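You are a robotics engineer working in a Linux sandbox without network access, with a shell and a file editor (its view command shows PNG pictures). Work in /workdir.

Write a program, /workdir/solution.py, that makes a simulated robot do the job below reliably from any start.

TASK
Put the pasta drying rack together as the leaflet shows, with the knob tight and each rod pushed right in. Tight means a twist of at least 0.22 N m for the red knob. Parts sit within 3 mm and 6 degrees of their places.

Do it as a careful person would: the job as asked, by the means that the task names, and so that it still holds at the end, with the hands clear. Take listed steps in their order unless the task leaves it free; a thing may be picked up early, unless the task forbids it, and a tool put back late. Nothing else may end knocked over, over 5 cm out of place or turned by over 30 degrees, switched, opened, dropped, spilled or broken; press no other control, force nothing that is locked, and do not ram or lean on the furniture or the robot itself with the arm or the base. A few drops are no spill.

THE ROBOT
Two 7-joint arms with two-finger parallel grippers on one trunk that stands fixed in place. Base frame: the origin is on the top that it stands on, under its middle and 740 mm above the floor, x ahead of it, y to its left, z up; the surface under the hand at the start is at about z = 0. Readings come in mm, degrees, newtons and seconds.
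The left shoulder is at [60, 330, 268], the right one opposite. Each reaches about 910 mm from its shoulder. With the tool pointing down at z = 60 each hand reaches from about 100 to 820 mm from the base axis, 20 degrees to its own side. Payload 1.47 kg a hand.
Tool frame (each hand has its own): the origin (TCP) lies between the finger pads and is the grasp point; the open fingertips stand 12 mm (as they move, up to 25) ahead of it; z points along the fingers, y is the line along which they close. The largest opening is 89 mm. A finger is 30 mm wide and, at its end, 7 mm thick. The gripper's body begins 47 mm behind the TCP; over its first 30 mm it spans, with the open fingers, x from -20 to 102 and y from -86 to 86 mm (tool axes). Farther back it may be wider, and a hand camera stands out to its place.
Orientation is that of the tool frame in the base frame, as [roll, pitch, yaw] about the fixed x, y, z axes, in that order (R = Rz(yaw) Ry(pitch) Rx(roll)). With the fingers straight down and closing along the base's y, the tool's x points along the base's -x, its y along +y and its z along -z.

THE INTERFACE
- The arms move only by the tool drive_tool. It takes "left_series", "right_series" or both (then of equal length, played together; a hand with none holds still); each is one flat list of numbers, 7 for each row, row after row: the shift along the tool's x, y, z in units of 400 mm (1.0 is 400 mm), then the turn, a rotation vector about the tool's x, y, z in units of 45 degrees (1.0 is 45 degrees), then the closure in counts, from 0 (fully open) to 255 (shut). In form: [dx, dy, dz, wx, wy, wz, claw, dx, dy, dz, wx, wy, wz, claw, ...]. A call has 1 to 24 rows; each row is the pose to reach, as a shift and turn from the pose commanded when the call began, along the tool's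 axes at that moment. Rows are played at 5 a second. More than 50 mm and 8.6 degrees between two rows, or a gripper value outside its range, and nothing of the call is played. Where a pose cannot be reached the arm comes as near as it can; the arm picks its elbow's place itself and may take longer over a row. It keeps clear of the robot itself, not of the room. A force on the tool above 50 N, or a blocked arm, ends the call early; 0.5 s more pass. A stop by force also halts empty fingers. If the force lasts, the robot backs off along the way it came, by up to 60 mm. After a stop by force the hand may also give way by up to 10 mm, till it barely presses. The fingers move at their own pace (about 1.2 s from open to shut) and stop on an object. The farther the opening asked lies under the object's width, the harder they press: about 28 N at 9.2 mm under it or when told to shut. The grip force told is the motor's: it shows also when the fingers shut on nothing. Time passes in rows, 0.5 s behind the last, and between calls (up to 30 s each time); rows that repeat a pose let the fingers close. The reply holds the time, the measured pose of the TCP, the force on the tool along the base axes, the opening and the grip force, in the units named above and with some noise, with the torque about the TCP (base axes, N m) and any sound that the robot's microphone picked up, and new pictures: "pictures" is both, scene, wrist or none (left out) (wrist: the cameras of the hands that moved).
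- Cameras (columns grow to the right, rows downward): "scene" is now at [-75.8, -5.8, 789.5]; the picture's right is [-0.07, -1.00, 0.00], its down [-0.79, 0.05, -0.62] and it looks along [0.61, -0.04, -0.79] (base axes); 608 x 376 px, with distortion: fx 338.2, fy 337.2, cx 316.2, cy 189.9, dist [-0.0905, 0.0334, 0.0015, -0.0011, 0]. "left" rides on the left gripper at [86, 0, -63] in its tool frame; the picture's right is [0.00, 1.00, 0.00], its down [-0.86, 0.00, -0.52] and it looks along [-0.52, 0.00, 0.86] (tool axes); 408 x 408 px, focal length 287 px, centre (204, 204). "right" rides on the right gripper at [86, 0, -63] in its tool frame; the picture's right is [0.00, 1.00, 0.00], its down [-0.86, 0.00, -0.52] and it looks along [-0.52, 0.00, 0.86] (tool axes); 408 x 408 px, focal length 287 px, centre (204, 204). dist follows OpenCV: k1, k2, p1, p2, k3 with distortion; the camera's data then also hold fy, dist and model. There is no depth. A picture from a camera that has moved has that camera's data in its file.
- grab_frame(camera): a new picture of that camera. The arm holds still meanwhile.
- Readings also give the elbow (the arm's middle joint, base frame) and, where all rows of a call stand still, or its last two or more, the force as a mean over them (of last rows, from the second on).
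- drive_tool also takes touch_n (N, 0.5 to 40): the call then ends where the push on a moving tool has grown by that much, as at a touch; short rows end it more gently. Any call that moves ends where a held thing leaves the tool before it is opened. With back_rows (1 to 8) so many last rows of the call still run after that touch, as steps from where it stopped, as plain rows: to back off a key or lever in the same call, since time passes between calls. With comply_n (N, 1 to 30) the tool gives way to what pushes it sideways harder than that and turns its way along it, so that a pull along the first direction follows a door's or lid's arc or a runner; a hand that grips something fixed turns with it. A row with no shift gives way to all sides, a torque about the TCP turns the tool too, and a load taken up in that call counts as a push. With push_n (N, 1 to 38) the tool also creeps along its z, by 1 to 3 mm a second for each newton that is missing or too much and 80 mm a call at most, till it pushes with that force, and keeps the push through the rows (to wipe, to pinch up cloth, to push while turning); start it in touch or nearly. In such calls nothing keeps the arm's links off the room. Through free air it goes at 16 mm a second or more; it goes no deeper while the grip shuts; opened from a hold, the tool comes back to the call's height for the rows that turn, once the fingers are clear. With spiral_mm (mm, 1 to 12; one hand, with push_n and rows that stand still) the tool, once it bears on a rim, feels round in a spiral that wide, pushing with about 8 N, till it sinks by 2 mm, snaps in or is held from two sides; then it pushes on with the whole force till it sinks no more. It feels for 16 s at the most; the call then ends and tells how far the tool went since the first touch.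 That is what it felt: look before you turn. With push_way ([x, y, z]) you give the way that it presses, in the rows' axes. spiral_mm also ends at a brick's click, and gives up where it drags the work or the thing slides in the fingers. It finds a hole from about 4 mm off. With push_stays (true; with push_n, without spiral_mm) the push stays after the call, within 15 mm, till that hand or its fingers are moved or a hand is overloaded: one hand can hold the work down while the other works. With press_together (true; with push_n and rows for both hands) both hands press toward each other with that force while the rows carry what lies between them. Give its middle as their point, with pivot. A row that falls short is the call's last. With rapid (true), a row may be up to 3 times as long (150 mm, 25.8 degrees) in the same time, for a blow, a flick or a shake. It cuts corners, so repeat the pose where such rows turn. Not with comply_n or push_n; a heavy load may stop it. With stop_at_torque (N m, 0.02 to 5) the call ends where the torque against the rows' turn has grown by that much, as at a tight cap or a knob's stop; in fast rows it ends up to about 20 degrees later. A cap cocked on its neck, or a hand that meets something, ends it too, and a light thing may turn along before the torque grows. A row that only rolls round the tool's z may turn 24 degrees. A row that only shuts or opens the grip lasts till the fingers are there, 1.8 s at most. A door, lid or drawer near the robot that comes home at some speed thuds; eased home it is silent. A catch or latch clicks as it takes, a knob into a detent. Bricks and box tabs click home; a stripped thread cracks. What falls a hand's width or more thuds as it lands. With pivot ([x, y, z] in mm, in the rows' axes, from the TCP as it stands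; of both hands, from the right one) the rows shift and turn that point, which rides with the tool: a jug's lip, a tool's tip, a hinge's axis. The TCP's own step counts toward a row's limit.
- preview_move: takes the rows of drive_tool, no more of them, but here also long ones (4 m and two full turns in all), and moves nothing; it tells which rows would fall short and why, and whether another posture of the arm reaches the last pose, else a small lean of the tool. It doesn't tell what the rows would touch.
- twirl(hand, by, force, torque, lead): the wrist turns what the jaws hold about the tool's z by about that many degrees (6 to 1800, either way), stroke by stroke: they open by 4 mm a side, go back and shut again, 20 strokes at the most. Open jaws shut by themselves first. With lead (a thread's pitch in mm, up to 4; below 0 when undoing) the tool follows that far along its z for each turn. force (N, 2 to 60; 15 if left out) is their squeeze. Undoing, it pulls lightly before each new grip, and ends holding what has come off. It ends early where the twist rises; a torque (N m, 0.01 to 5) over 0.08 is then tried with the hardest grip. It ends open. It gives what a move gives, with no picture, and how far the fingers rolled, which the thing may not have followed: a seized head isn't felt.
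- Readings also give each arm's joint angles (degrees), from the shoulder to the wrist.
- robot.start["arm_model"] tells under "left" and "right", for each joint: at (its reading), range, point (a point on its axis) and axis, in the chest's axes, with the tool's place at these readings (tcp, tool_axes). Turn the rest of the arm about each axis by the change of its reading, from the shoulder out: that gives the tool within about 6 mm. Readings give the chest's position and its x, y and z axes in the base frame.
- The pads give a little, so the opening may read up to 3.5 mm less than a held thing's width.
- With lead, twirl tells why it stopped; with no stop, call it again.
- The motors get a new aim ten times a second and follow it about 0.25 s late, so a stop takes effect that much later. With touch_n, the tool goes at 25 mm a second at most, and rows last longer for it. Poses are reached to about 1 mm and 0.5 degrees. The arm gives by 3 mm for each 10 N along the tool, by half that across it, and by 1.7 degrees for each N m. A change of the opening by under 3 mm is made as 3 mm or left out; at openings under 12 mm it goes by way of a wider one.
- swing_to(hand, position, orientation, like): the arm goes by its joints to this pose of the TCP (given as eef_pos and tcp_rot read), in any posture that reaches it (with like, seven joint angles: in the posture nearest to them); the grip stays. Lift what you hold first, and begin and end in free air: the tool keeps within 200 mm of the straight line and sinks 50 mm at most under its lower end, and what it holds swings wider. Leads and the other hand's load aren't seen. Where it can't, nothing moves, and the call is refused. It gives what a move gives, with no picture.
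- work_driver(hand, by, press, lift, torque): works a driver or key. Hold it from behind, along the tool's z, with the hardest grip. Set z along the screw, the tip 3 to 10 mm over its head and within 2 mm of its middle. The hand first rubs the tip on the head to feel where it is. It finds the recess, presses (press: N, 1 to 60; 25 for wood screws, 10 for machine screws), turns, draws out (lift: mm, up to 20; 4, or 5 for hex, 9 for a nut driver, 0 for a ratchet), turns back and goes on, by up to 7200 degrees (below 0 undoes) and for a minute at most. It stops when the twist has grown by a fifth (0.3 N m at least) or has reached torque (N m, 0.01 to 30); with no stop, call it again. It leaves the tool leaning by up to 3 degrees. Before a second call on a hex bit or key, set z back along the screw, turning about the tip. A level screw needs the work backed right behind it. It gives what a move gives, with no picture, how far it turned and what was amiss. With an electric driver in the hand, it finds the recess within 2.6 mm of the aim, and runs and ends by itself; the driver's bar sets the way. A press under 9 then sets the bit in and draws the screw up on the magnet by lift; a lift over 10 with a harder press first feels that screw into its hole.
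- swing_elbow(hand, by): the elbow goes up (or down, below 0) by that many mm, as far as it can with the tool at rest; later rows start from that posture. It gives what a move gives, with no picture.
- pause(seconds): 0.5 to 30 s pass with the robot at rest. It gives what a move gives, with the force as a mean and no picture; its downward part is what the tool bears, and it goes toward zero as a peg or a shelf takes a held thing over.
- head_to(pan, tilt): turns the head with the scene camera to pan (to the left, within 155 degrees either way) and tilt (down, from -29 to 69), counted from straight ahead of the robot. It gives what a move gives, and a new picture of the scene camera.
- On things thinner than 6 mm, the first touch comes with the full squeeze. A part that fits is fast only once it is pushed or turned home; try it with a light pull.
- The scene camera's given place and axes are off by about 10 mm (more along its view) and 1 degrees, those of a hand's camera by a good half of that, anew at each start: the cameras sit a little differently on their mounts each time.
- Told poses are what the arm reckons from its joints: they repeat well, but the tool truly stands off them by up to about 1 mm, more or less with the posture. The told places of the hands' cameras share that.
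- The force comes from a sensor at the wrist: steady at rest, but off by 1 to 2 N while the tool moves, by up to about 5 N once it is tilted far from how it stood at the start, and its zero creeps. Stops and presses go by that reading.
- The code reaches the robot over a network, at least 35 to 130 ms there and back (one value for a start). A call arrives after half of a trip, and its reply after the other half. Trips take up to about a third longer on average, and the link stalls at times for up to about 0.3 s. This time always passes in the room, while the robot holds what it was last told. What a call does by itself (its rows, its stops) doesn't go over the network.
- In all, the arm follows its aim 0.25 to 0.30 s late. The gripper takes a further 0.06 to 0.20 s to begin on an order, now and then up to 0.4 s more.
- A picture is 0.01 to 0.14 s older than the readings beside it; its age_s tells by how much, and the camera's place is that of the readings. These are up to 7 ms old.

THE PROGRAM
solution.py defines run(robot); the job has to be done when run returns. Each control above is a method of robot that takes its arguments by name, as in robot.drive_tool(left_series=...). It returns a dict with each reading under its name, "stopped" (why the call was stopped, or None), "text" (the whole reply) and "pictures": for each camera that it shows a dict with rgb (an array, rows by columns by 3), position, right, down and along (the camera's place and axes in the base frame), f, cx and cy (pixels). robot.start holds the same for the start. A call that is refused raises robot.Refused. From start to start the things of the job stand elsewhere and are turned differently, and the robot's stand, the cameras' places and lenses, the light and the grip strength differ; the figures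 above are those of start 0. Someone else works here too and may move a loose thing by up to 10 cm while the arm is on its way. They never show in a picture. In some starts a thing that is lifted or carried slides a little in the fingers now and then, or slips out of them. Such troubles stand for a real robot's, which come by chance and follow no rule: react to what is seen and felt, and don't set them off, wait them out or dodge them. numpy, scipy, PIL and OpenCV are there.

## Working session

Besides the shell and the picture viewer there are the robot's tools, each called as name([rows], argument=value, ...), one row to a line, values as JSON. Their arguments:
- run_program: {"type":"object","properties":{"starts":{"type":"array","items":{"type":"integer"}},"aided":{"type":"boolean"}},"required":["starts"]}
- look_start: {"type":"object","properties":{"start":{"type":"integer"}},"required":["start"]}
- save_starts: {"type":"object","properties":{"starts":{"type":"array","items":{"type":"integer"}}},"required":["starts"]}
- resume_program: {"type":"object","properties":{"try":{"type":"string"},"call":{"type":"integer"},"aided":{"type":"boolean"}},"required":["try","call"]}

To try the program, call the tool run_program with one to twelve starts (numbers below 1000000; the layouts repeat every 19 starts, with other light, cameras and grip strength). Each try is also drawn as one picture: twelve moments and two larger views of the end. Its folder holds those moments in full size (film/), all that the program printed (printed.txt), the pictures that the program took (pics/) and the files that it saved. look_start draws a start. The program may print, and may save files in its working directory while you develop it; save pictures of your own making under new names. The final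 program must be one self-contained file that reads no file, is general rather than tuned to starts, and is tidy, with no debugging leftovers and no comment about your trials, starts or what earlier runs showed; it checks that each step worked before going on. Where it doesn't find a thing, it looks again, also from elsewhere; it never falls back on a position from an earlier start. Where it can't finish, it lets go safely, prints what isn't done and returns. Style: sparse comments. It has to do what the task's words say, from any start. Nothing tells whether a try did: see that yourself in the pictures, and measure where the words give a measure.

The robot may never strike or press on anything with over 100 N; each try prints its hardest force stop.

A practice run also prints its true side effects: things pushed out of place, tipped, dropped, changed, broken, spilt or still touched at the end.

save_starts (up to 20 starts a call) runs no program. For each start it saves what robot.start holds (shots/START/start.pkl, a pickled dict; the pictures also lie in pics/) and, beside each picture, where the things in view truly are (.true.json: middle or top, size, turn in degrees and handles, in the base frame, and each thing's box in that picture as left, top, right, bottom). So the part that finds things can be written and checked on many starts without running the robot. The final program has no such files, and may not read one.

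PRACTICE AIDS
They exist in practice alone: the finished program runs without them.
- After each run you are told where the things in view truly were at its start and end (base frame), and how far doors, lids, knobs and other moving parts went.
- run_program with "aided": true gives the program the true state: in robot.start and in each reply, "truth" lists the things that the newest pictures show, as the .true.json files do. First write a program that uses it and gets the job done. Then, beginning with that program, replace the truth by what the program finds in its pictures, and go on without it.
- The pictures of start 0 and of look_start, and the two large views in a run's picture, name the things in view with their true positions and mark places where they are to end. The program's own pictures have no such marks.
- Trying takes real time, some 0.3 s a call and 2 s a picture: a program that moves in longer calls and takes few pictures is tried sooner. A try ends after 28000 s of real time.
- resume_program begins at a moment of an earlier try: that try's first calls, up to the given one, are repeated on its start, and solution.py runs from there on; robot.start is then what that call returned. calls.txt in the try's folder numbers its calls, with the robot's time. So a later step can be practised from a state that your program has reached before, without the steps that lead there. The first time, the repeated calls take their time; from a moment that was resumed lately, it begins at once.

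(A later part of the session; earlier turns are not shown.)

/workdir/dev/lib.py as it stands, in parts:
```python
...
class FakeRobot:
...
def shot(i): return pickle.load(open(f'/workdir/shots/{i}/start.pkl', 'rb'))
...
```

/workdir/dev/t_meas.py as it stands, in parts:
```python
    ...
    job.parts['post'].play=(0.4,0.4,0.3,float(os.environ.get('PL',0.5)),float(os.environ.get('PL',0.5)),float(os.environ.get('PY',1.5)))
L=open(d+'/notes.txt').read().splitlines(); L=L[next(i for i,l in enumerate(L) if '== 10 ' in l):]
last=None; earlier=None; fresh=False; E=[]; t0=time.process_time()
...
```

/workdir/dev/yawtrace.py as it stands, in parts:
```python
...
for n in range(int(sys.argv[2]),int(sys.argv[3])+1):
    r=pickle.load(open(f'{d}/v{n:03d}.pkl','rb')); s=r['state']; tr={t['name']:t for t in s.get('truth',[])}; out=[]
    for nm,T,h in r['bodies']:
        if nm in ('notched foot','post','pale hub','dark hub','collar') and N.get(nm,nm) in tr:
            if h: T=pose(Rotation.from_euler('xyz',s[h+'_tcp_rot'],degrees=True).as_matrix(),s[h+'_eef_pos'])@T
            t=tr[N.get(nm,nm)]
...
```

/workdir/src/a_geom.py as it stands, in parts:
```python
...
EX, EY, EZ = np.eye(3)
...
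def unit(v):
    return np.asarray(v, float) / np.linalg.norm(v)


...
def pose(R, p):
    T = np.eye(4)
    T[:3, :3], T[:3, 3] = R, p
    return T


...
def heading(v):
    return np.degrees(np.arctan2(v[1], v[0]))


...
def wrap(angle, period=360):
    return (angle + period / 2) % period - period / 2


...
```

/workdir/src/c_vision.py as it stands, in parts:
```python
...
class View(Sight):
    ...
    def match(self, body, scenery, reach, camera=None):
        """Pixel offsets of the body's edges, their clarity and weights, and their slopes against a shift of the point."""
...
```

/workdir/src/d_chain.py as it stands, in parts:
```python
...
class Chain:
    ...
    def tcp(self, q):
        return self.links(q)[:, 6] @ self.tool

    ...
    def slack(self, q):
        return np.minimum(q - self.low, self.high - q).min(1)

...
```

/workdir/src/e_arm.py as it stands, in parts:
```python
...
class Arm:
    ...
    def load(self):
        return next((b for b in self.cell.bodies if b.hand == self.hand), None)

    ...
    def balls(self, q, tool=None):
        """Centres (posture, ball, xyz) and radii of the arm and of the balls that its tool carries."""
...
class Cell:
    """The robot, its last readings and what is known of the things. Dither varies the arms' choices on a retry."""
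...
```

```bash
cd /workdir/dev; cat > swivel.py <<'E'
"""true lateral offset of each rod's middle from its bore's axis, averaged over the last views"""
import pickle,glob,sys,numpy as np
np.set_printoptions(precision=1,suppress=True,linewidth=200)
A=[]
for d in sorted(sum((glob.glob('/workdir/runs/'+a) for a in sys.argv[1:]),[])):
    T={}
    for f in sorted(glob.glob(d+'/v*.pkl'))[-2:]:
        for t in pickle.load(open(f,'rb'))['state'].get('truth',[]): T[(t['name'],tuple(np.round(np.array(t['centre'])/20)))]=t
    T=list(T.values()); hubs={t['name']:t for t in T if 'hub' in t['name']}; out=[]
    for t in T:
        if t['name']=='drying rod' and t['centre'][2]>150:
            up=t['centre'][2]>200; h=hubs['dark hub' if up else 'pale hub']
            v=np.subtract(t['centre'],h['centre']); a=np.degrees(np.arctan2(v[1],v[0]))
            e=(a-h['yaw']-45*up+45)%90-45; out.append((up,round(a/45)*45,np.radians(e)*89.5,v[2]+19-13.7))
    out.sort(); A+=out
    print(d[-7:],' '.join(f"{'U' if u else 'L'}{a}:{e:+.1f}" for u,a,e,z in out))
A=np.array(A,float); print('rms',A[:,2].std(),'>2.5:',(np.abs(A[:,2])>2.5).mean(),'droop',A[:,3].mean(), 'corr', np.corrcoef(np.abs(A[:,2]),A[:,3])[0,1])
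E
python3 swivel.py '036_*' '035_start2[2347]' '035_start19'
```

```text
start19 L-135:-0.7 L-45:-0.7 L45:+0.7 L135:-0.7 U-180:+3.0 U-90:+2.9 U0:-3.0 U90:-3.0
start22 L-135:-2.0 L-45:-1.3 L45:+0.1 L135:-1.3 U-180:-0.2 U-90:-2.2 U0:+1.7 U90:-3.3
start23 L-135:-2.6 L-45:+1.7 L45:-1.8 L135:-1.1 U-90:-1.9 U0:-2.9 U90:-1.8 U180:+2.1
start24 L-135:-0.3 L-45:-1.0 L45:+1.1 L135:+1.8 U-180:-0.1 U-90:-0.1 U0:-2.1 U90:-0.1
start27 L-135:+0.9 L-45:-1.2 L45:+0.9 L135:+3.0 U-180:+2.6 U-90:+2.6 U0:+1.6 U90:+0.6
start29 L-135:+1.7 L-45:-0.2 L45:+1.1 L135:+1.7 U-180:+0.3 U-90:-3.6 U0:+1.5 U90:+2.2
start30 L-135:-0.2 L-45:-2.3 L45:-0.2 L135:-0.2 U-180:+1.0 U-90:-2.0 U0:+1.0 U90:-1.0
start31 L-135:+2.1 L-45:-0.7 L45:+1.4 L135:+0.0 U-90:+0.6 U0:+0.6 U90:+0.6 U180:+0.6
start33 L-135:-0.2 L-45:+3.3 L45:-1.6 L135:+0.4 U-90:+1.7 U0:+1.7 U90:-1.3 U180:+1.7
start34 L-135:-2.8 L-45:+0.1 L45:+0.8 L135:+2.2 U-180:+2.7 U-90:-2.3 U0:-3.2 U90:-1.2
start35 L-135:+0.7 L-45:-1.4 L45:-1.4 L135:-0.7 U-180:+1.0 U-90:+1.0 U0:-2.0 U90:-2.0
start36 L-135:+0.1 L-45:+2.9 L45:+0.1 L135:-2.1 U-180:+1.1 U-90:-0.9 U0:+1.2 U90:+1.2
start37 L-135:-2.7 L-45:-2.9 L45:-1.3 L135:-2.7 U-90:-3.1 U0:-2.2 U90:+1.8 U180:-2.2
rms 1.7577395147345827 >2.5: 0.19230769230769232 droop -3.353846153846154 corr -0.20441468464337628
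```

```bash
cd /workdir/dev; cat > swivel2.py <<'E'
"""lateral offset of each rod in hand (bottomed), after release, and at the end; against the tool's roll and the hub's yaw error"""
from lib import *
import re
rows=[]
def rec(d,n): return pickle.load(open(f'{d}/v{n:03d}.pkl','rb'))
def lat(d,ns,out,up):
    T=[t for n in ns for t in rec(d,n)['state'].get('truth',[])]
    h=[t for t in T if t['name']==('dark hub' if up else 'pale hub')]
    if not h: return np.nan,np.nan,np.nan
    h=h[-1]; want=np.array(h['centre'])+89.5*out-6*EZ
    c=[t for t in T if t['name']=='drying rod' and np.linalg.norm(t['centre']-want)<15]
    if not c: return np.nan,np.nan,h['yaw']
    v=np.subtract(c[-1]['centre'],h['centre'])
    return np.radians(wrap(heading(v)-h['yaw']-45*up,90))*89.5, v[2]+19, h['yaw']
for d in sorted(glob.glob('/workdir/runs/'+sys.argv[1])):
    N=len(glob.glob(d+'/v*.pkl'))
    for l in open(d+'/notes.txt'):
        m=re.match(r'\[\d+ v(\d+)\]  rod 0',l)
        if not m: continue
        n=int(m[1]); r=rec(d,n-4); s=r['state']; hand=r['hand']
        tool=pose(Rotation.from_euler('xyz',s[hand+'_tcp_rot'],degrees=True).as_matrix(),s[hand+'_eef_pos'])
        rod=tool@[T for nm,T,h in r['bodies'] if h==hand][0]; up=rod[2,3]>200; out=unit(rod[:3,2]*[1,1,0]); side=np.cross(EZ,out)
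        hub=[T for nm,T,h in r['bodies'] if nm==('dark hub' if up else 'pale hub')][0]
        a,za,yaw=lat(d,(n-4,n-3),out,up); b,zb,_=lat(d,(n-2,n-1),out,up); c,zc,_=lat(d,(N-2,N-1),out,up)
        rows.append((up,tool[:3,2]@side,np.radians(wrap(heading(hub[:3,0])-yaw,90))*89.5,a,b,c,za,zb,zc))
R=np.array(rows,float); R=R[~np.isnan(R).any(1)]
print(len(R),'cols: up, roll, yaw err(mm), held, released, end, z held, z rel, z end'); print('mean',R.mean(0)); print('std',R.std(0))
print(np.corrcoef(np.c_[R[:,1:6],R[:,4]-R[:,3],R[:,5]-R[:,4]].T))
print('release change rms',(R[:,4]-R[:,3]).std(),'later change rms',(R[:,5]-R[:,4]).std())
for lo,hi in ((-1,-.7),(-.7,-.3),(-.3,.3),(.3,.7),(.7,1)):
    k=(R[:,1]>=lo)&(R[:,1]<hi); print(lo,hi,k.sum(),'held',R[k,3].mean().round(2),'change',(R[k,4]-R[k,3]).mean().round(2),(R[k,4]-R[k,3]).std().round(2))
E
python3 swivel2.py '036_*'
```

```text
64 cols: up, roll, yaw err(mm), held, released, end, z held, z rel, z end
mean [ 0.5   0.12  0.41  0.25  0.16 -0.14 13.33 10.58 10.31]
std [0.5  0.53 1.27 1.12 1.45 1.71 0.47 0.58 0.5 ]
[[ 1.    0.02  0.08  0.31 -0.08  0.32 -0.42]
 [ 0.02  1.    0.87  0.62  0.61 -0.07  0.1 ]
 [ 0.08  0.87  1.    0.64  0.59 -0.17  0.06]
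 [ 0.31  0.62  0.64  1.    0.62  0.65 -0.28]
 [-0.08  0.61  0.59  0.62  1.    0.21  0.58]
 [ 0.32 -0.07 -0.17  0.65  0.21  1.   -0.41]
 [-0.42  0.1   0.06 -0.28  0.58 -0.41  1.  ]]
release change rms 1.1302165184891027 later change rms 1.3958351270786415
-1 -0.7 6 held -0.08 change -0.97 1.53
-0.7 -0.3 11 held -0.03 change -0.64 0.68
-0.3 0.3 17 held 0.57 change -0.07 0.59
0.3 0.7 20 held 0.2 change 0.48 0.9
0.7 1 10 held 0.27 change -0.11 1.61
```

```bash
cd /workdir; grep -n "== 18 " -A 22 runs/036_start37/notes.txt | cut -c1-200 | head -24; cat > dev/t_ref.py <<'E'
from lib import *
np.set_printoptions(precision=0)
def feats(state,args,n):
    cell=Cell(FakeRobot({**shot(n),**state})); arm=cell.arms[args['hand']]; goal=np.array(args['like']); q=np.linspace(arm.q,goal,40)
    P=arm.chain.tcp(q)[:,:3,3]; a,b=P[0],P[-1]; u=unit(b-a); t=np.clip((P-a)@u,0,np.linalg.norm(b-a))
    stray=np.linalg.norm(P-a-t[:,None]*u,axis=1).max(); sink=min(a[2],b[2])-P[:,2].min()
    C,r=arm.balls(q); O,ro=arm.other.balls(arm.other.q); nb=len(arm.chain.balls); link=np.r_[arm.chain.balls[:,0],np.full(len(r)-nb,7)]
    other=min((cdist(c,O[0])-ro-r[:,None]).min() for c in C)
    own=min((cdist(c[link<=2],c[link>=6])-r[link<=2][:,None]-r[link>=6]).min() for c in C)
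    wrist=min((cdist(c[link==3],c[link>=7])-r[link==3][:,None]-r[link>=7]).min() for c in C)
    far=C[:,link>=3]; trunk=(np.hypot(far[...,0],np.maximum(np.abs(far[...,1])-200,0))-r[link>=3]).min()
    return np.array([stray,sink,other,own,wrist,trunk,arm.chain.slack(q).min(),np.abs(goal-arm.q).max(),np.linalg.norm(b-a)]),arm.q,goal
print('stray sink other own wrist trunk slack turn dist')
for f in sorted(glob.glob('/workdir/runs/'+sys.argv[1]+'/ref_*.pkl')):
    r=pickle.load(open(f,'rb')); n=int(f.split('start')[1].split('/')[0])%19
    print(f[-13:-4],r['args']['hand'][0],*feats(r['state'],r['args'],n))
A=[]
for f in sorted(glob.glob('/workdir/runs/'+sys.argv[1]+'/swings.pkl')):
    n=int(f.split('start')[1].split('/')[0])%19; h=open(f,'rb')
    while 1:
        try: r=pickle.load(h)
        except EOFError: break
        if r['before']: A.append(feats(r['before'],r['args'],n)[0])
A=np.array(A); print(len(A)); print(np.nanpercentile(A,[0,1,5,50,95,99,100],axis=0))
E
cd dev; OMP_NUM_THREADS=1 python3 t_ref.py '036_*' 2>&1 | grep -v Warn
```

```text
253:[623 v197] == 18 putting in rod 8 t=1254 real=2351 cpu=312 rss=278
254-[629 v198] take rod 2: right cost 10.8 w10 tilt 1 seen 0.69 [ 2.97 -3.19  0.29  1.14 -1.28  0.88]
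255-[632 v199]  between the fingers 0.73 [ 0.38 -0.06  0.29 -0.01  0.06  0.05]
256-[635 v200]  width 9.6 in hand 0.73 0.69 [ 0.4   0.64 -0.62 -0.55  0.18 -0.15]
257-[641 v200]  watch (180, 100, 12, 0) blur 0.23
258-[643 v202]  width 9.6 in hand 0.73 0.69 [ 0.69  0.21 -0.21 -0.22  2.09  0.06]
259-[643 v202]    0.72/0.73/432: notc 0.81 arch 0.74 post 0.79 pale 0.53 dark 0.75 coll 0.00 wash 0.35 knob 0.56 rod  0.76 [-0.83  0.06 -0.25 -0.02 -0.26  0.35] [ 0.17  0.13 -0.69 -0.12  0.18  0.02]
260-[646 v202]  team [ 0.    0.51 -0.86] aide [-0.12 -0.4  -0.91] 74
261-[647 v203]    0.63/0.64/519: notc 0.80 arch 0.66 post 0.36 pale 0.64 dark 0.73 coll 0.00 wash 0.53 knob 0.52 [ 0.04  0.23  0.22 -0.05  0.   -0.16]
262-[651 v203]  hold None 33.6 [0.3 0.6 1.4]
263-[653 v205]  width 9.6 in hand 0.76 0.71 [-0.41  0.02  0.94 -0.   -0.32  0.02]
264-[653 v205]    0.68/0.68/754: notc 0.83 arch 0.72 post 0.65 pale 0.71 dark 0.69 coll 0.00 wash 0.52 knob 0.42 rod  0.76 [ 0.03 -0.45  0.01  0.08 -0.02 -0.14] [-0.05  0.05 -0.27 -0.05  0.05  0.01]
265-[656 v207]    0.68/0.68/775: notc 0.83 arch 0.73 post 0.71 pale 0.65 dark 0.69 coll 0.00 wash 0.52 knob 0.41 rod  0.73 [ 0.35  0.05 -0.26 -0.09  0.06  0.24] [ 0.32 -0.14 -0.47  0.13  0.18 -0.08]
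266-[662 v209]    0.69/0.69/599: notc 0.87 arch 0.76 post 0.66 pale 0.63 dark 0.69 coll 0.00 wash 0.53 knob 0.35 rod  0.68 [-0.98 -0.84 -0.06  0.16 -0.15 -0.06] [-0.27 -0.05  0.51  0.06 -0.1  -0.01]
267-[662 v209]  in True felt -0.2 [ 0.96 -0.03  0.52] [ 2.7 -0.4  0.5]
268-[666 v211]  rod 0.35
269-[668 v211] MISHAP Failed('the rod 2 is not where it should be') | None | insert < fit_rod < build
270:[668 v211] == 18 putting in rod 8 t=1328 real=2513 cpu=330 rss=278
271-[672 v213]    0.67/0.67/911: notc 0.78 arch 0.78 post 0.67 pale 0.70 dark 0.58 coll 0.55 wash 0.60 knob 0.52 [ 1.82  0.74  0.54 -0.23  0.25 -3.54]
272-[672 v213] rod 2 on the rack 0.81 [ 2.35 -1.71 -0.89 -0.05  0.25 -1.07]
273-[672 v213]  sits [ 3.16 -1.5   2.45  1.08  2.25 -0.05]
274-[672 v213] == 19 making sure that all rods are right in t=1333 real=2520 cpu=333 rss=278
275-[676 v215]    0.67/0.67/914: notc 0.76 arch 0.78 post 0.64 pale 0.69 dark 0.57 coll 0.53 wash 0.63 knob 0.57 [-0.04  0.27  0.02 -0.   -0.06 -0.07]
276-[676 v215]    0.68/0.68/942: notc 0.78 arch 0.78 post 0.67 pale 0.70 dark 0.59 coll 0.54 wash 0.64 knob 0.57 rod  0.70 rod  0.81 rod  0.73 rod  0.75 rod  0.65 rod  0.87 rod  0.63 rod  0.73 [ 0.06 
stray sink other own wrist trunk slack turn dist
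29/ref_01 l [  5.   0.  69. 204.  57. 241.  23.  22.  68.] [  19.   31.  -28.  114.   76.  128. -140.] [  17.   45.  -27.  115.   98.  136. -152.]
33/ref_01 l [  2.   0.  63. 233. 105. 330.  38.  40.  48.] [   8.   57.   12.   53.   59.  117. -116.] [  -5.   53.   20.   92.   80.  112. -137.]
33/ref_02 l [ 20.   0.  49. 233.  88. 308.  37.  39.  48.] [   8.   57.   12.   53.   59.  117. -116.] [  15.   52.   -7.   92.   95.  127. -138.]
33/ref_03 l [  6.   0.  61. 233. 105. 316.  21.  66.  70.] [   8.   57.   12.   53.   59.  117. -116.] [ -11.   39.   21.  119.   92.  103. -154.]
33/ref_04 l [ 53.   0.  59. 236.  75. 130.  26. 114. 442.] [  -9.  -23.   -4.  111.   -2.   91. -103.] [  33.   40.  -27.  120.  112.  128. -149.]
33/ref_05 l [ 34.   0.  77. 272. 113. 130.  38.  81. 456.] [  -9.  -23.   -4.  111.   -2.   91. -103.] [  -5.   53.   20.   92.   80.  112. -137.]
34/ref_01 l [  1.   0.  84. 250.  99. 313.  38.  10.  24.] [   4.   46.    2.   89.   80.  114. -134.] [   2.   56.    6.   87.   85.  121. -137.]
34/ref_02 l [  2.   0.  84. 237.  89. 313.  38.  12.  24.] [   4.   46.    2.   89.   80.  114. -134.] [   9.   56.   -3.   87.   91.  126. -137.]
34/ref_03 l [ 47.   0.  43. 298. 154.  29.  56.  83. 386.] [ 51. -34.  12. 125.  10.  69. 106.] [ 53.  28.   8.  94. -60.  45.  23.]
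37/ref_01 r [ 73.   0. 158. 339. 131. 154.  37.  88. 295.] [ 24.  10.   4. 122. -24.  65. -49.] [ 41. -10. -15. 144. -45. -23.  31.]
37/ref_02 r [ 60.   0. 155. 343. 134. 156.  35.  85. 295.] [ 24.  10.   4. 122. -24.  65. -49.] [ 63. -13. -32. 146. -27. -20.  13.]
1120
[[  0.   0.  22. 105.  74. -45.   5.   0.   1.]
 [  0.   0.  34. 160.  92. -34.  13.   8.  26.]
 [  2.   0.  40. 193. 105.  44.  20.  11.  49.]
 [ 16.   0. 126. 287. 141. 158.  49.  50. 187.]
 [ 78.   1. 401. 366. 163. 234.  78. 192. 478.]
 [103.  13. 421. 377. 164. 278.  84. 242. 546.]
 [125.  30. 434. 381. 165. 314.  90. 259. 627.]]
```

```bash
cd /workdir; ls; wc -l src/*.py
```

```text
bak
dev
pics
runs
shots
solution.py
src
start0
    90 src/a_geom.py
   282 src/b_shapes.py
   365 src/c_vision.py
    85 src/d_chain.py
   355 src/e_arm.py
    98 src/f_parts.py
    71 src/g_grasp.py
   175 src/h_survey.py
   292 src/i_handle.py
   337 src/j_build.py
    10 src/z_run.py
  2160 total
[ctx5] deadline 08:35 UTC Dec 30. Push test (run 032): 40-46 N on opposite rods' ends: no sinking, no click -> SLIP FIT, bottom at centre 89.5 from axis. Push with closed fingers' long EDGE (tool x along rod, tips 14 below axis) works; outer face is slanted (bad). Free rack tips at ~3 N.
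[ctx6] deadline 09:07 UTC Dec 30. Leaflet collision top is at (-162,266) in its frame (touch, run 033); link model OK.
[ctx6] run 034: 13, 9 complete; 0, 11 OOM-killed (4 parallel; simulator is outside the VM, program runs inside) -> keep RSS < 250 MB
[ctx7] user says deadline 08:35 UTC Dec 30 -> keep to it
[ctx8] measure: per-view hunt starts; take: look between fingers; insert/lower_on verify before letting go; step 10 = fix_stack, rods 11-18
```

```bash
cd /workdir; cat src/i_handle.py
```

```text
# ---------------------------------------------------------------- taking and placing

HOVER = 65.0
IN_HAND, SLID = (1.5, 0.5, 1.5, 1.0, 2.5, 1.5), (5, 0.7, 5, 1.5, 9, 2)
RACK_DOUBT = (2.5, 2.5, 0.8, 0.3, 0.3, 2)
Way = namedtuple('Way', 'cost grasp track lying')


class Handler(Survey):
    """Takes parts, carries them and feels them into their places."""

    @property
    def rack(self):
        """The mounted parts but for the rods, each after its base."""
        return [part for part in self.parts.values() if part.seat is not None and part not in self.rods]

    @property
    def enough(self):
        """The share of a part's edges that has to show; less after a mishap, in case the light is poor."""
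        return max(0.52 - 0.02 * self.dither, 0.42)

    def reach_costs(self, arm, part, grasps, seats, away):
        """For each grasp, the least cost of holding the part at one of the seats and away from it."""
        tools = [seat @ g.T for g in grasps for seat in seats]
        room = arm.room(gripper_balls(grasps[0].width + 8, grasps[0].width), [part], [])
        costs = np.full(len(grasps), np.inf)
        for cost, k, _ in arm.postures([[shift(*away) @ T, T] for T in tools], np.zeros(len(tools)), room, 1.0, 0)[::-1]:
            costs[k // len(seats)] = cost
        return costs

    def ways_to_take(self, arm, part, seats, away):
        """The ways of taking the part so that it can be brought to a seat, best first."""
        ways = []
        for kind in {(g.opening, g.width) for g in part.grasps}:
            picks = [(g, part.T @ flip) for g in part.grasps for flip in part.flips]
            picks = [(g, T) for g, T in picks if (g.opening, g.width) == kind and (T @ g.T)[2, 2] < -0.3]
            if not picks:
                continue
            routes = [[T @ g.T @ shift(z=-HOVER), T @ g.T, shift(z=40) @ T @ g.T] for g, T in picks]
            options = arm.postures(routes, [g.cost for g, _ in picks], arm.room(gripper_balls(*kind), [part], []), 1.0, 0.5)
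            numbers = list(dict.fromkeys(k for _, k, _ in options))[:40]
            if numbers:
                later = dict(zip(numbers, self.reach_costs(arm, part, [picks[k][0] for k in numbers], seats, away)))
                ways += [Way(cost + later[k], picks[k][0], track, picks[k][1]) for cost, k, track in options if later.get(k, np.inf) < np.inf]
        return sorted(ways, key=lambda way: way.cost)

    def take(self, choices, seats, away):
        """Picks up a part by the best of the choices (arm, part). Returns the arm."""
        for arm in self.arms.values():
            if arm.load:
                return arm
        plans = [(arm, part, self.ways_to_take(arm, part, seats, away)) for arm, part in choices]
        plans = [plan for plan in plans if plan[2]]
        if not plans:
            raise Failed(f'the {choices[0][1].name} cannot be reached')
        arm, part, ways = min(plans, key=lambda p: p[2][0].cost + np.linalg.norm(p[0].chain.shoulder - p[1].T[:3, 3]) / 100)
        arm.make_room(ways)
        arm.open_to(ways[0].grasp.opening)
        way = arm.follow(ways)
        grasp, part.T = way.grasp, way.lying
        if grasp.opening != ways[0].grasp.opening:
            arm.open_to(grasp.opening)
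        score = locate([self.look(arm.hand)], part, (1.5, 1.5, 0.6, 1, 1, 2), self.bodies, tries=600)
        note(f'take {part.name}: {arm.hand} cost {way.cost:.1f} w{grasp.width} tilt {180 - lean(arm.T):.0f} seen {score:.2f}', gap(part.T, way.lying))  #DEV
        if score < self.enough:
            raise self.lose(part)
        goal = part.T @ grasp.T
        arm.drive(goal @ shift(z=-45))
        blocked = arm.drive(goal, 5, touch_n=5) and apart(arm.T, goal)[0] > 2.5
        if blocked or not self.still_there(arm, part):
            note('touched on the way', blocked, gap(arm.T, goal))  #DEV
            arm.drive(goal @ shift(z=-HOVER))
            raise self.lose(part)
        arm.open_to(0)
        part.origin, part.T, part.hand, part.held_width = part.T, inv(arm.T) @ part.T, arm.hand, grasp.width
        arm.check_hold()
        arm.slide(40 * EZ, 10)
        if self.see_load(arm, [self.look(arm.hand)]) < self.enough - 0.05:
            arm.slide(-40 * EZ, 5, touch_n=4)
            arm.let_go()
            raise self.lose(part)
        return arm

    def still_there(self, arm, part):
        """Whether the part lies between the open fingers as planned."""
        planned = part.T
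        score = locate([self.look(arm.hand)], part, (1.2, 1.2, 0.6, 1, 1, 1.5), self.bodies, tries=400)
        note(f' between the fingers {score:.2f}', gap(part.T, planned))  #DEV
        return score > self.enough - 0.05 and apart(part.T, planned)[0] < 5

    def see_load(self, arm, views):
        """Finds the held part in the fingers, where it may have slid. Returns the share of its edges found."""
        part, before, found = arm.load, arm.load.T, []
        for doubt, tries, toll in ((IN_HAND, 1000, 0), (SLID, 5000, 0.05)):
            part.T = before
            found.append((locate(views, part, doubt, self.bodies, tries=tries) - toll, part.T))
        score, part.T = max(found, key=lambda f: f[0])
        note(f' width {arm.width} in hand {found[0][0]:.2f} {found[1][0]:.2f}', gap(part.T, before))  #DEV
        return score

    def bring(self, arm, seats, heights):
        """Carries the part to above the seat that suits the arm best. Returns that seat's number and the postures."""
        routes = [[shift(z=z) @ seat @ inv(arm.load.T) for z in heights] for seat in seats]
        room = arm.room(gripper_balls(arm.width + 8, arm.width), other=[])
        options = arm.postures(routes, np.zeros(len(routes)), room, -1.0)
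        arm.make_room(options)
        return arm.follow(options)[1:]

    def put_down(self, arm, places):
        part = arm.load
        place = places[self.bring(arm, places, (45, 3))[0]]
        self.see_load(arm, [self.look(arm.hand)])
        if not arm.drive(shift(z=12) @ place @ inv(part.T), 6, touch_n=5):
            arm.slide(-18 * EZ, 2, touch_n=3)
        note(' put down', gap(part.at(self.tools), place))  #DEV
        arm.let_go()

    def blurs(self, arm, poses, track, spot, axis, also=()):
        """For each pose of this arm: how unsure the offset of the other hand's load from the axis would be left.

        The pictures from that pose, from the poses in `also` and from the other hand count."""
        holder, across = arm.other, np.eye(3) - np.outer(axis, axis)
        groups = [holder.load], [b for b in self.rack if np.linalg.norm(apply(b.T, b.shape.middle) - spot) < b.shape.radius + 50]
        tools = {**self.tools, holder.hand: holder.chain.tcp(track[1])[0]}

        def sharpness(hand, T):
            sight = Sight(HAND_LENS, T @ HAND_CAMERA, hand, {**tools, hand: T}, *self.screens(hand, {**tools, hand: T}, False))
            return np.array([sum(sight.sharpness(b, self.bodies, spot) for b in group) for group in groups])

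        known = sharpness(holder.hand, tools[holder.hand]) + sum(sharpness(arm.hand, T) for T in also) + 0.2 * np.eye(3)
        return [np.trace(across @ np.linalg.inv(known + sharpness(arm.hand, T)).sum(0)) for T in poses]

    def watch(self, arm, spot, track, axis=EZ, also=()):
        """Brings this arm's camera to where it best shows the other's load at the spot."""
        ways = [(d, a, t, roll) for d in (180, 250) for a in range(0, 360, 20) for t in (12, 30, 50, 70, 85) for roll in (0, 180)]
        poses = [gaze(spot, *way) for way in ways]
        arm.open_to(OPEN)
        options = arm.postures([[T] for T in poses], np.zeros(len(ways)), arm.room(other=track), 10, 0.3)[:300]
        numbers = list({option[1] for option in options})
        blur = dict(zip(numbers, self.blurs(arm, [poses[k] for k in numbers], track, spot, axis, also)))
        _, k, _ = arm.follow(sorted(options, key=lambda option: option[0] + 4 * np.log(blur[option[1]])))
        note(f' watch {ways[k]} blur {np.sqrt(blur[k]):.2f}')  #DEV

    def both(self, arm):
        return [self.look(arm.hand), self.look(arm.other.hand)]

    def measure(self, views, extra=None):
        """Fits the rack, and any extra bodies (body: doubt), to the views. Returns the supports.

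        The fit starts once from the told cameras and once from where each view by itself shows the rack."""
        foot, rack, results = self.rack[0], {part: part.play for part in self.rack}, []
        doubts, slacks = {**rack, **(extra or {})}, [(0.25, 0.08)] + [(1.0, 0.15)] * (len(views) - 1)
        before = {b: b.T for b in doubts}  #DEV
        places, level = {part: part.place for part in rack}, {foot: upright(*foot.T[:3, 3], heading(foot.T[:3, 0]))}
        moves = [foot.T @ inv(hunt([view], foot, RACK_DOUBT, self.bodies, 1500, 1, self.rack[1:])[0]) for view in views]
        for cameras in ([view.camera for view in views], [move @ view.camera for move, view in zip(moves, views)]):
            for part, place in places.items():
                part.place = place
            shares, visible = np.array(list(fit(views, rack, self.bodies, slacks, (4, 3), level, starts=cameras).values())).T
            results.append((shares @ visible / max(visible.sum(), 1), cameras, {part: part.place for part in rack}))
        score, cameras, places = max(results, key=lambda result: result[0])
        for part, place in places.items():
            part.place = place
        found = fit(views, doubts, self.bodies, slacks, (4, 3, 2), level, starts=cameras)
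        note(f'   {"/".join(f"{r[0]:.2f}" for r in results)}/{visible.sum():.0f}:', ' '.join(f'{b.name[:4]} {found[b].share:.2f}' for b in doubts), *[gap(b.T, before[b]) for b in (self.rack[-1], *(extra or ()))][:3])  #DEV
        if score <= 0.42:
            raise Failed('the rack is not where it was')
        for part in self.rack[1:]:
            part.seat = part.seat @ turn(EZ, heading((inv(part.seat) @ part.place)[:3, 0]))
        return found

    def line_up(self, arm, goal, earlier=()):
        """Brings the held part to the pose that `goal` gives for the rack as last seen, looking again after each move."""
        part, score = arm.load, 0
        for _ in range(5):
            views = [*self.both(arm), *earlier]
            if support(views, part, self.bodies).share < max(score - 0.15, 0.3) or not score:
                if self.see_load(arm, views) < self.enough - 0.12:
                    self.put_down(arm, [part.origin])
                    raise self.lose(part)
            score = self.measure(views, {part: IN_HAND})[part].share
            if apart(goal(), part.at(self.tools))[0] < 1.8:
                break
            arm.drive(goal() @ inv(part.T), 10)

    def feel_in(self, arm, mouth, point, depth, fit_within, push, dabs):
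        """Dabs the held part round the pose where it begins to engage, along its z, till it sinks in by the depth."""
        goal, out, steady = mouth @ inv(arm.load.T), mouth[:3, 2], arm.other.T
        point = apply(arm.load.T, point)
        places = np.mgrid[-3:3.1:0.2, -3:3.1:0.2].reshape(2, -1).T @ mouth[:3, :2].T
        belief = 1 / (1 + (places ** 2).sum(1) / 1.5) ** 2
        near = np.exp(-((places[:, None] - places) ** 2).sum(2) / 0.4)
        scale = fit_within / 0.6
        for _ in range(dabs):
            arm.settle(shift(*(scale * places[(near @ belief).argmax()] + 3 * out)) @ goal, out, point, fit_within / 2)
            aim = apply(arm.T, point) - apply(goal, point)
            if not arm.slide(-(3 + depth) * out, 1.4, touch_n=push):
                return True
            reached = (apply(arm.T, point) - apply(goal, point)) @ out
            note(f'  dab at {reached:.1f}', np.cross(out, np.cross(aim, out)), arm.force, gap(arm.other.T, steady)[:3])  #DEV
            if reached < -1.2 - depth / 4:
                return True
            belief *= 1 - 0.9 * np.exp(-(np.cross(places - aim / scale, out) ** 2).sum(1) ** 2 / 0.2)
            arm.slide(max(4 - reached, 4) * out)
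            if apart(arm.other.T, steady)[0] > 1:
                arm.other.drive(steady)
        arm.slide(15 * out, 10)
        return False

    def team_up(self, arm, options, holds, costs, skip, sweeps=(0,)):
        """The arm goes to its best option that leaves the other a hold on the rack while its wrist rolls by the sweeps.

        Returns the option's number and postures, and the other arm's options."""
        aide, post, plans = arm.other, self.parts['post'], []
        routes = [[post.T @ g.T @ shift(z=-HOVER), post.T @ g.T] for g in holds]
        tool = gripper_balls(holds[0].opening, holds[0].width)
        for cost, k, track in options:
            if len(plans) < 8 and sum(plan[1] == k for plan in plans) < 2:
                taken = [q + sweep * np.eye(7)[6] for q in track for sweep in sweeps]
                helps = aide.postures(routes, costs, aide.room(tool, skip, taken), 5, 0.3)
                if helps:
                    plans.append((cost + helps[0][0], k, track, helps))
        plans.sort(key=lambda plan: plan[0])
        arm.make_room(plans)
        return arm.follow(plans)[1:]

    def take_hold(self, arm, options, holds, earlier):
        """Grips the rack by one of the holds. The earlier view helps to find it."""
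        post = self.parts['post']
        arm.open_to(holds[0].opening)
        hold = holds[arm.follow(options)[1]]
        note(' team', arm.other.T[:3, 2], 'aide', arm.T[:3, 2], f'{heading(arm.T[:3, 0]):.0f}')  #DEV
        self.measure([self.look(arm.hand), earlier])
        stopped = arm.drive(post.T @ hold.T, 5, touch_n=4)
        if not stopped:
            arm.settle(post.T @ hold.T, -arm.T[:3, 2], within=0.5)
            arm.open_to(0)
        note(' hold', stopped, arm.width, arm.force)  #DEV
        if stopped or abs(arm.width - hold.width) > 4:
            arm.let_go()
            raise Failed('the rack could not be held')

    # -------- after a mishap

    def view_rack(self):
        free = [arm for arm in self.arms.values() if not arm.load]
        spot, views = apply(self.rack[0].T, (0, 0, 150 if len(self.rack) > 2 else 20)), []
        for arm, aside in zip(free * 2, (50, 50 if len(free) > 1 else 125)):
            views += self.look_at(arm, spot, 320, around(self.ahead - arm.chain.side * aside), (55, 40, 70))
        return views

    def find_rack(self):
        """Looks at the rack from two sides, and searches for it if it has moved. Returns the views."""
        foot, old, views = self.rack[0], self.rack[0].T, self.view_rack()
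        try:
            self.measure(views)
        except Failed:
            foot.T = old
            self.find_again(foot)
            foot.T = min((foot.T @ spin for spin in spins(4)), key=lambda T: apart(T, old)[1])
            views = self.view_rack()
            self.measure(views)
        return views

    def find_part(self, part, views):
        """Looks for a lost part in or over the seat that it was meant for, and on the table."""
        last, best = part.T, (0.45, None)
        if part.aim and np.linalg.norm((last - part.aim[0].T @ part.aim[1])[:3, 3]) < part.aim[2] + 70:
            base, seat, run = part.aim
            for z in np.arange(0, run + 4, 8):
                part.T = base.T @ seat @ shift(z=z)
                score = locate(views, part, (2, 2, 3, 3, 3, 3 if part in self.rods else 25), self.bodies, [(1, 0.15)] * len(views), 2000)
                best = max(best, (score, part.T), key=lambda b: b[0])
            note(f'{part.name} on the rack {best[0]:.2f}', *([] if best[1] is None else [gap(best[1], base.T @ seat)]))  #DEV
        if best[0] < 0.68:
            try:
                part.T = last
                return self.find_again(part)
            except Failed:
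                if best[1] is None:
                    raise
        part.T = best[1]
        self.add(part)

    def recover(self):
        for arm in self.arms.values():
            if not arm.load and arm.claw == 255:
                arm.let_go()
        views = self.find_rack() if self.rack else []
        for part in self.parts.values():
            if part not in self.bodies:
                self.find_part(part, views)
```

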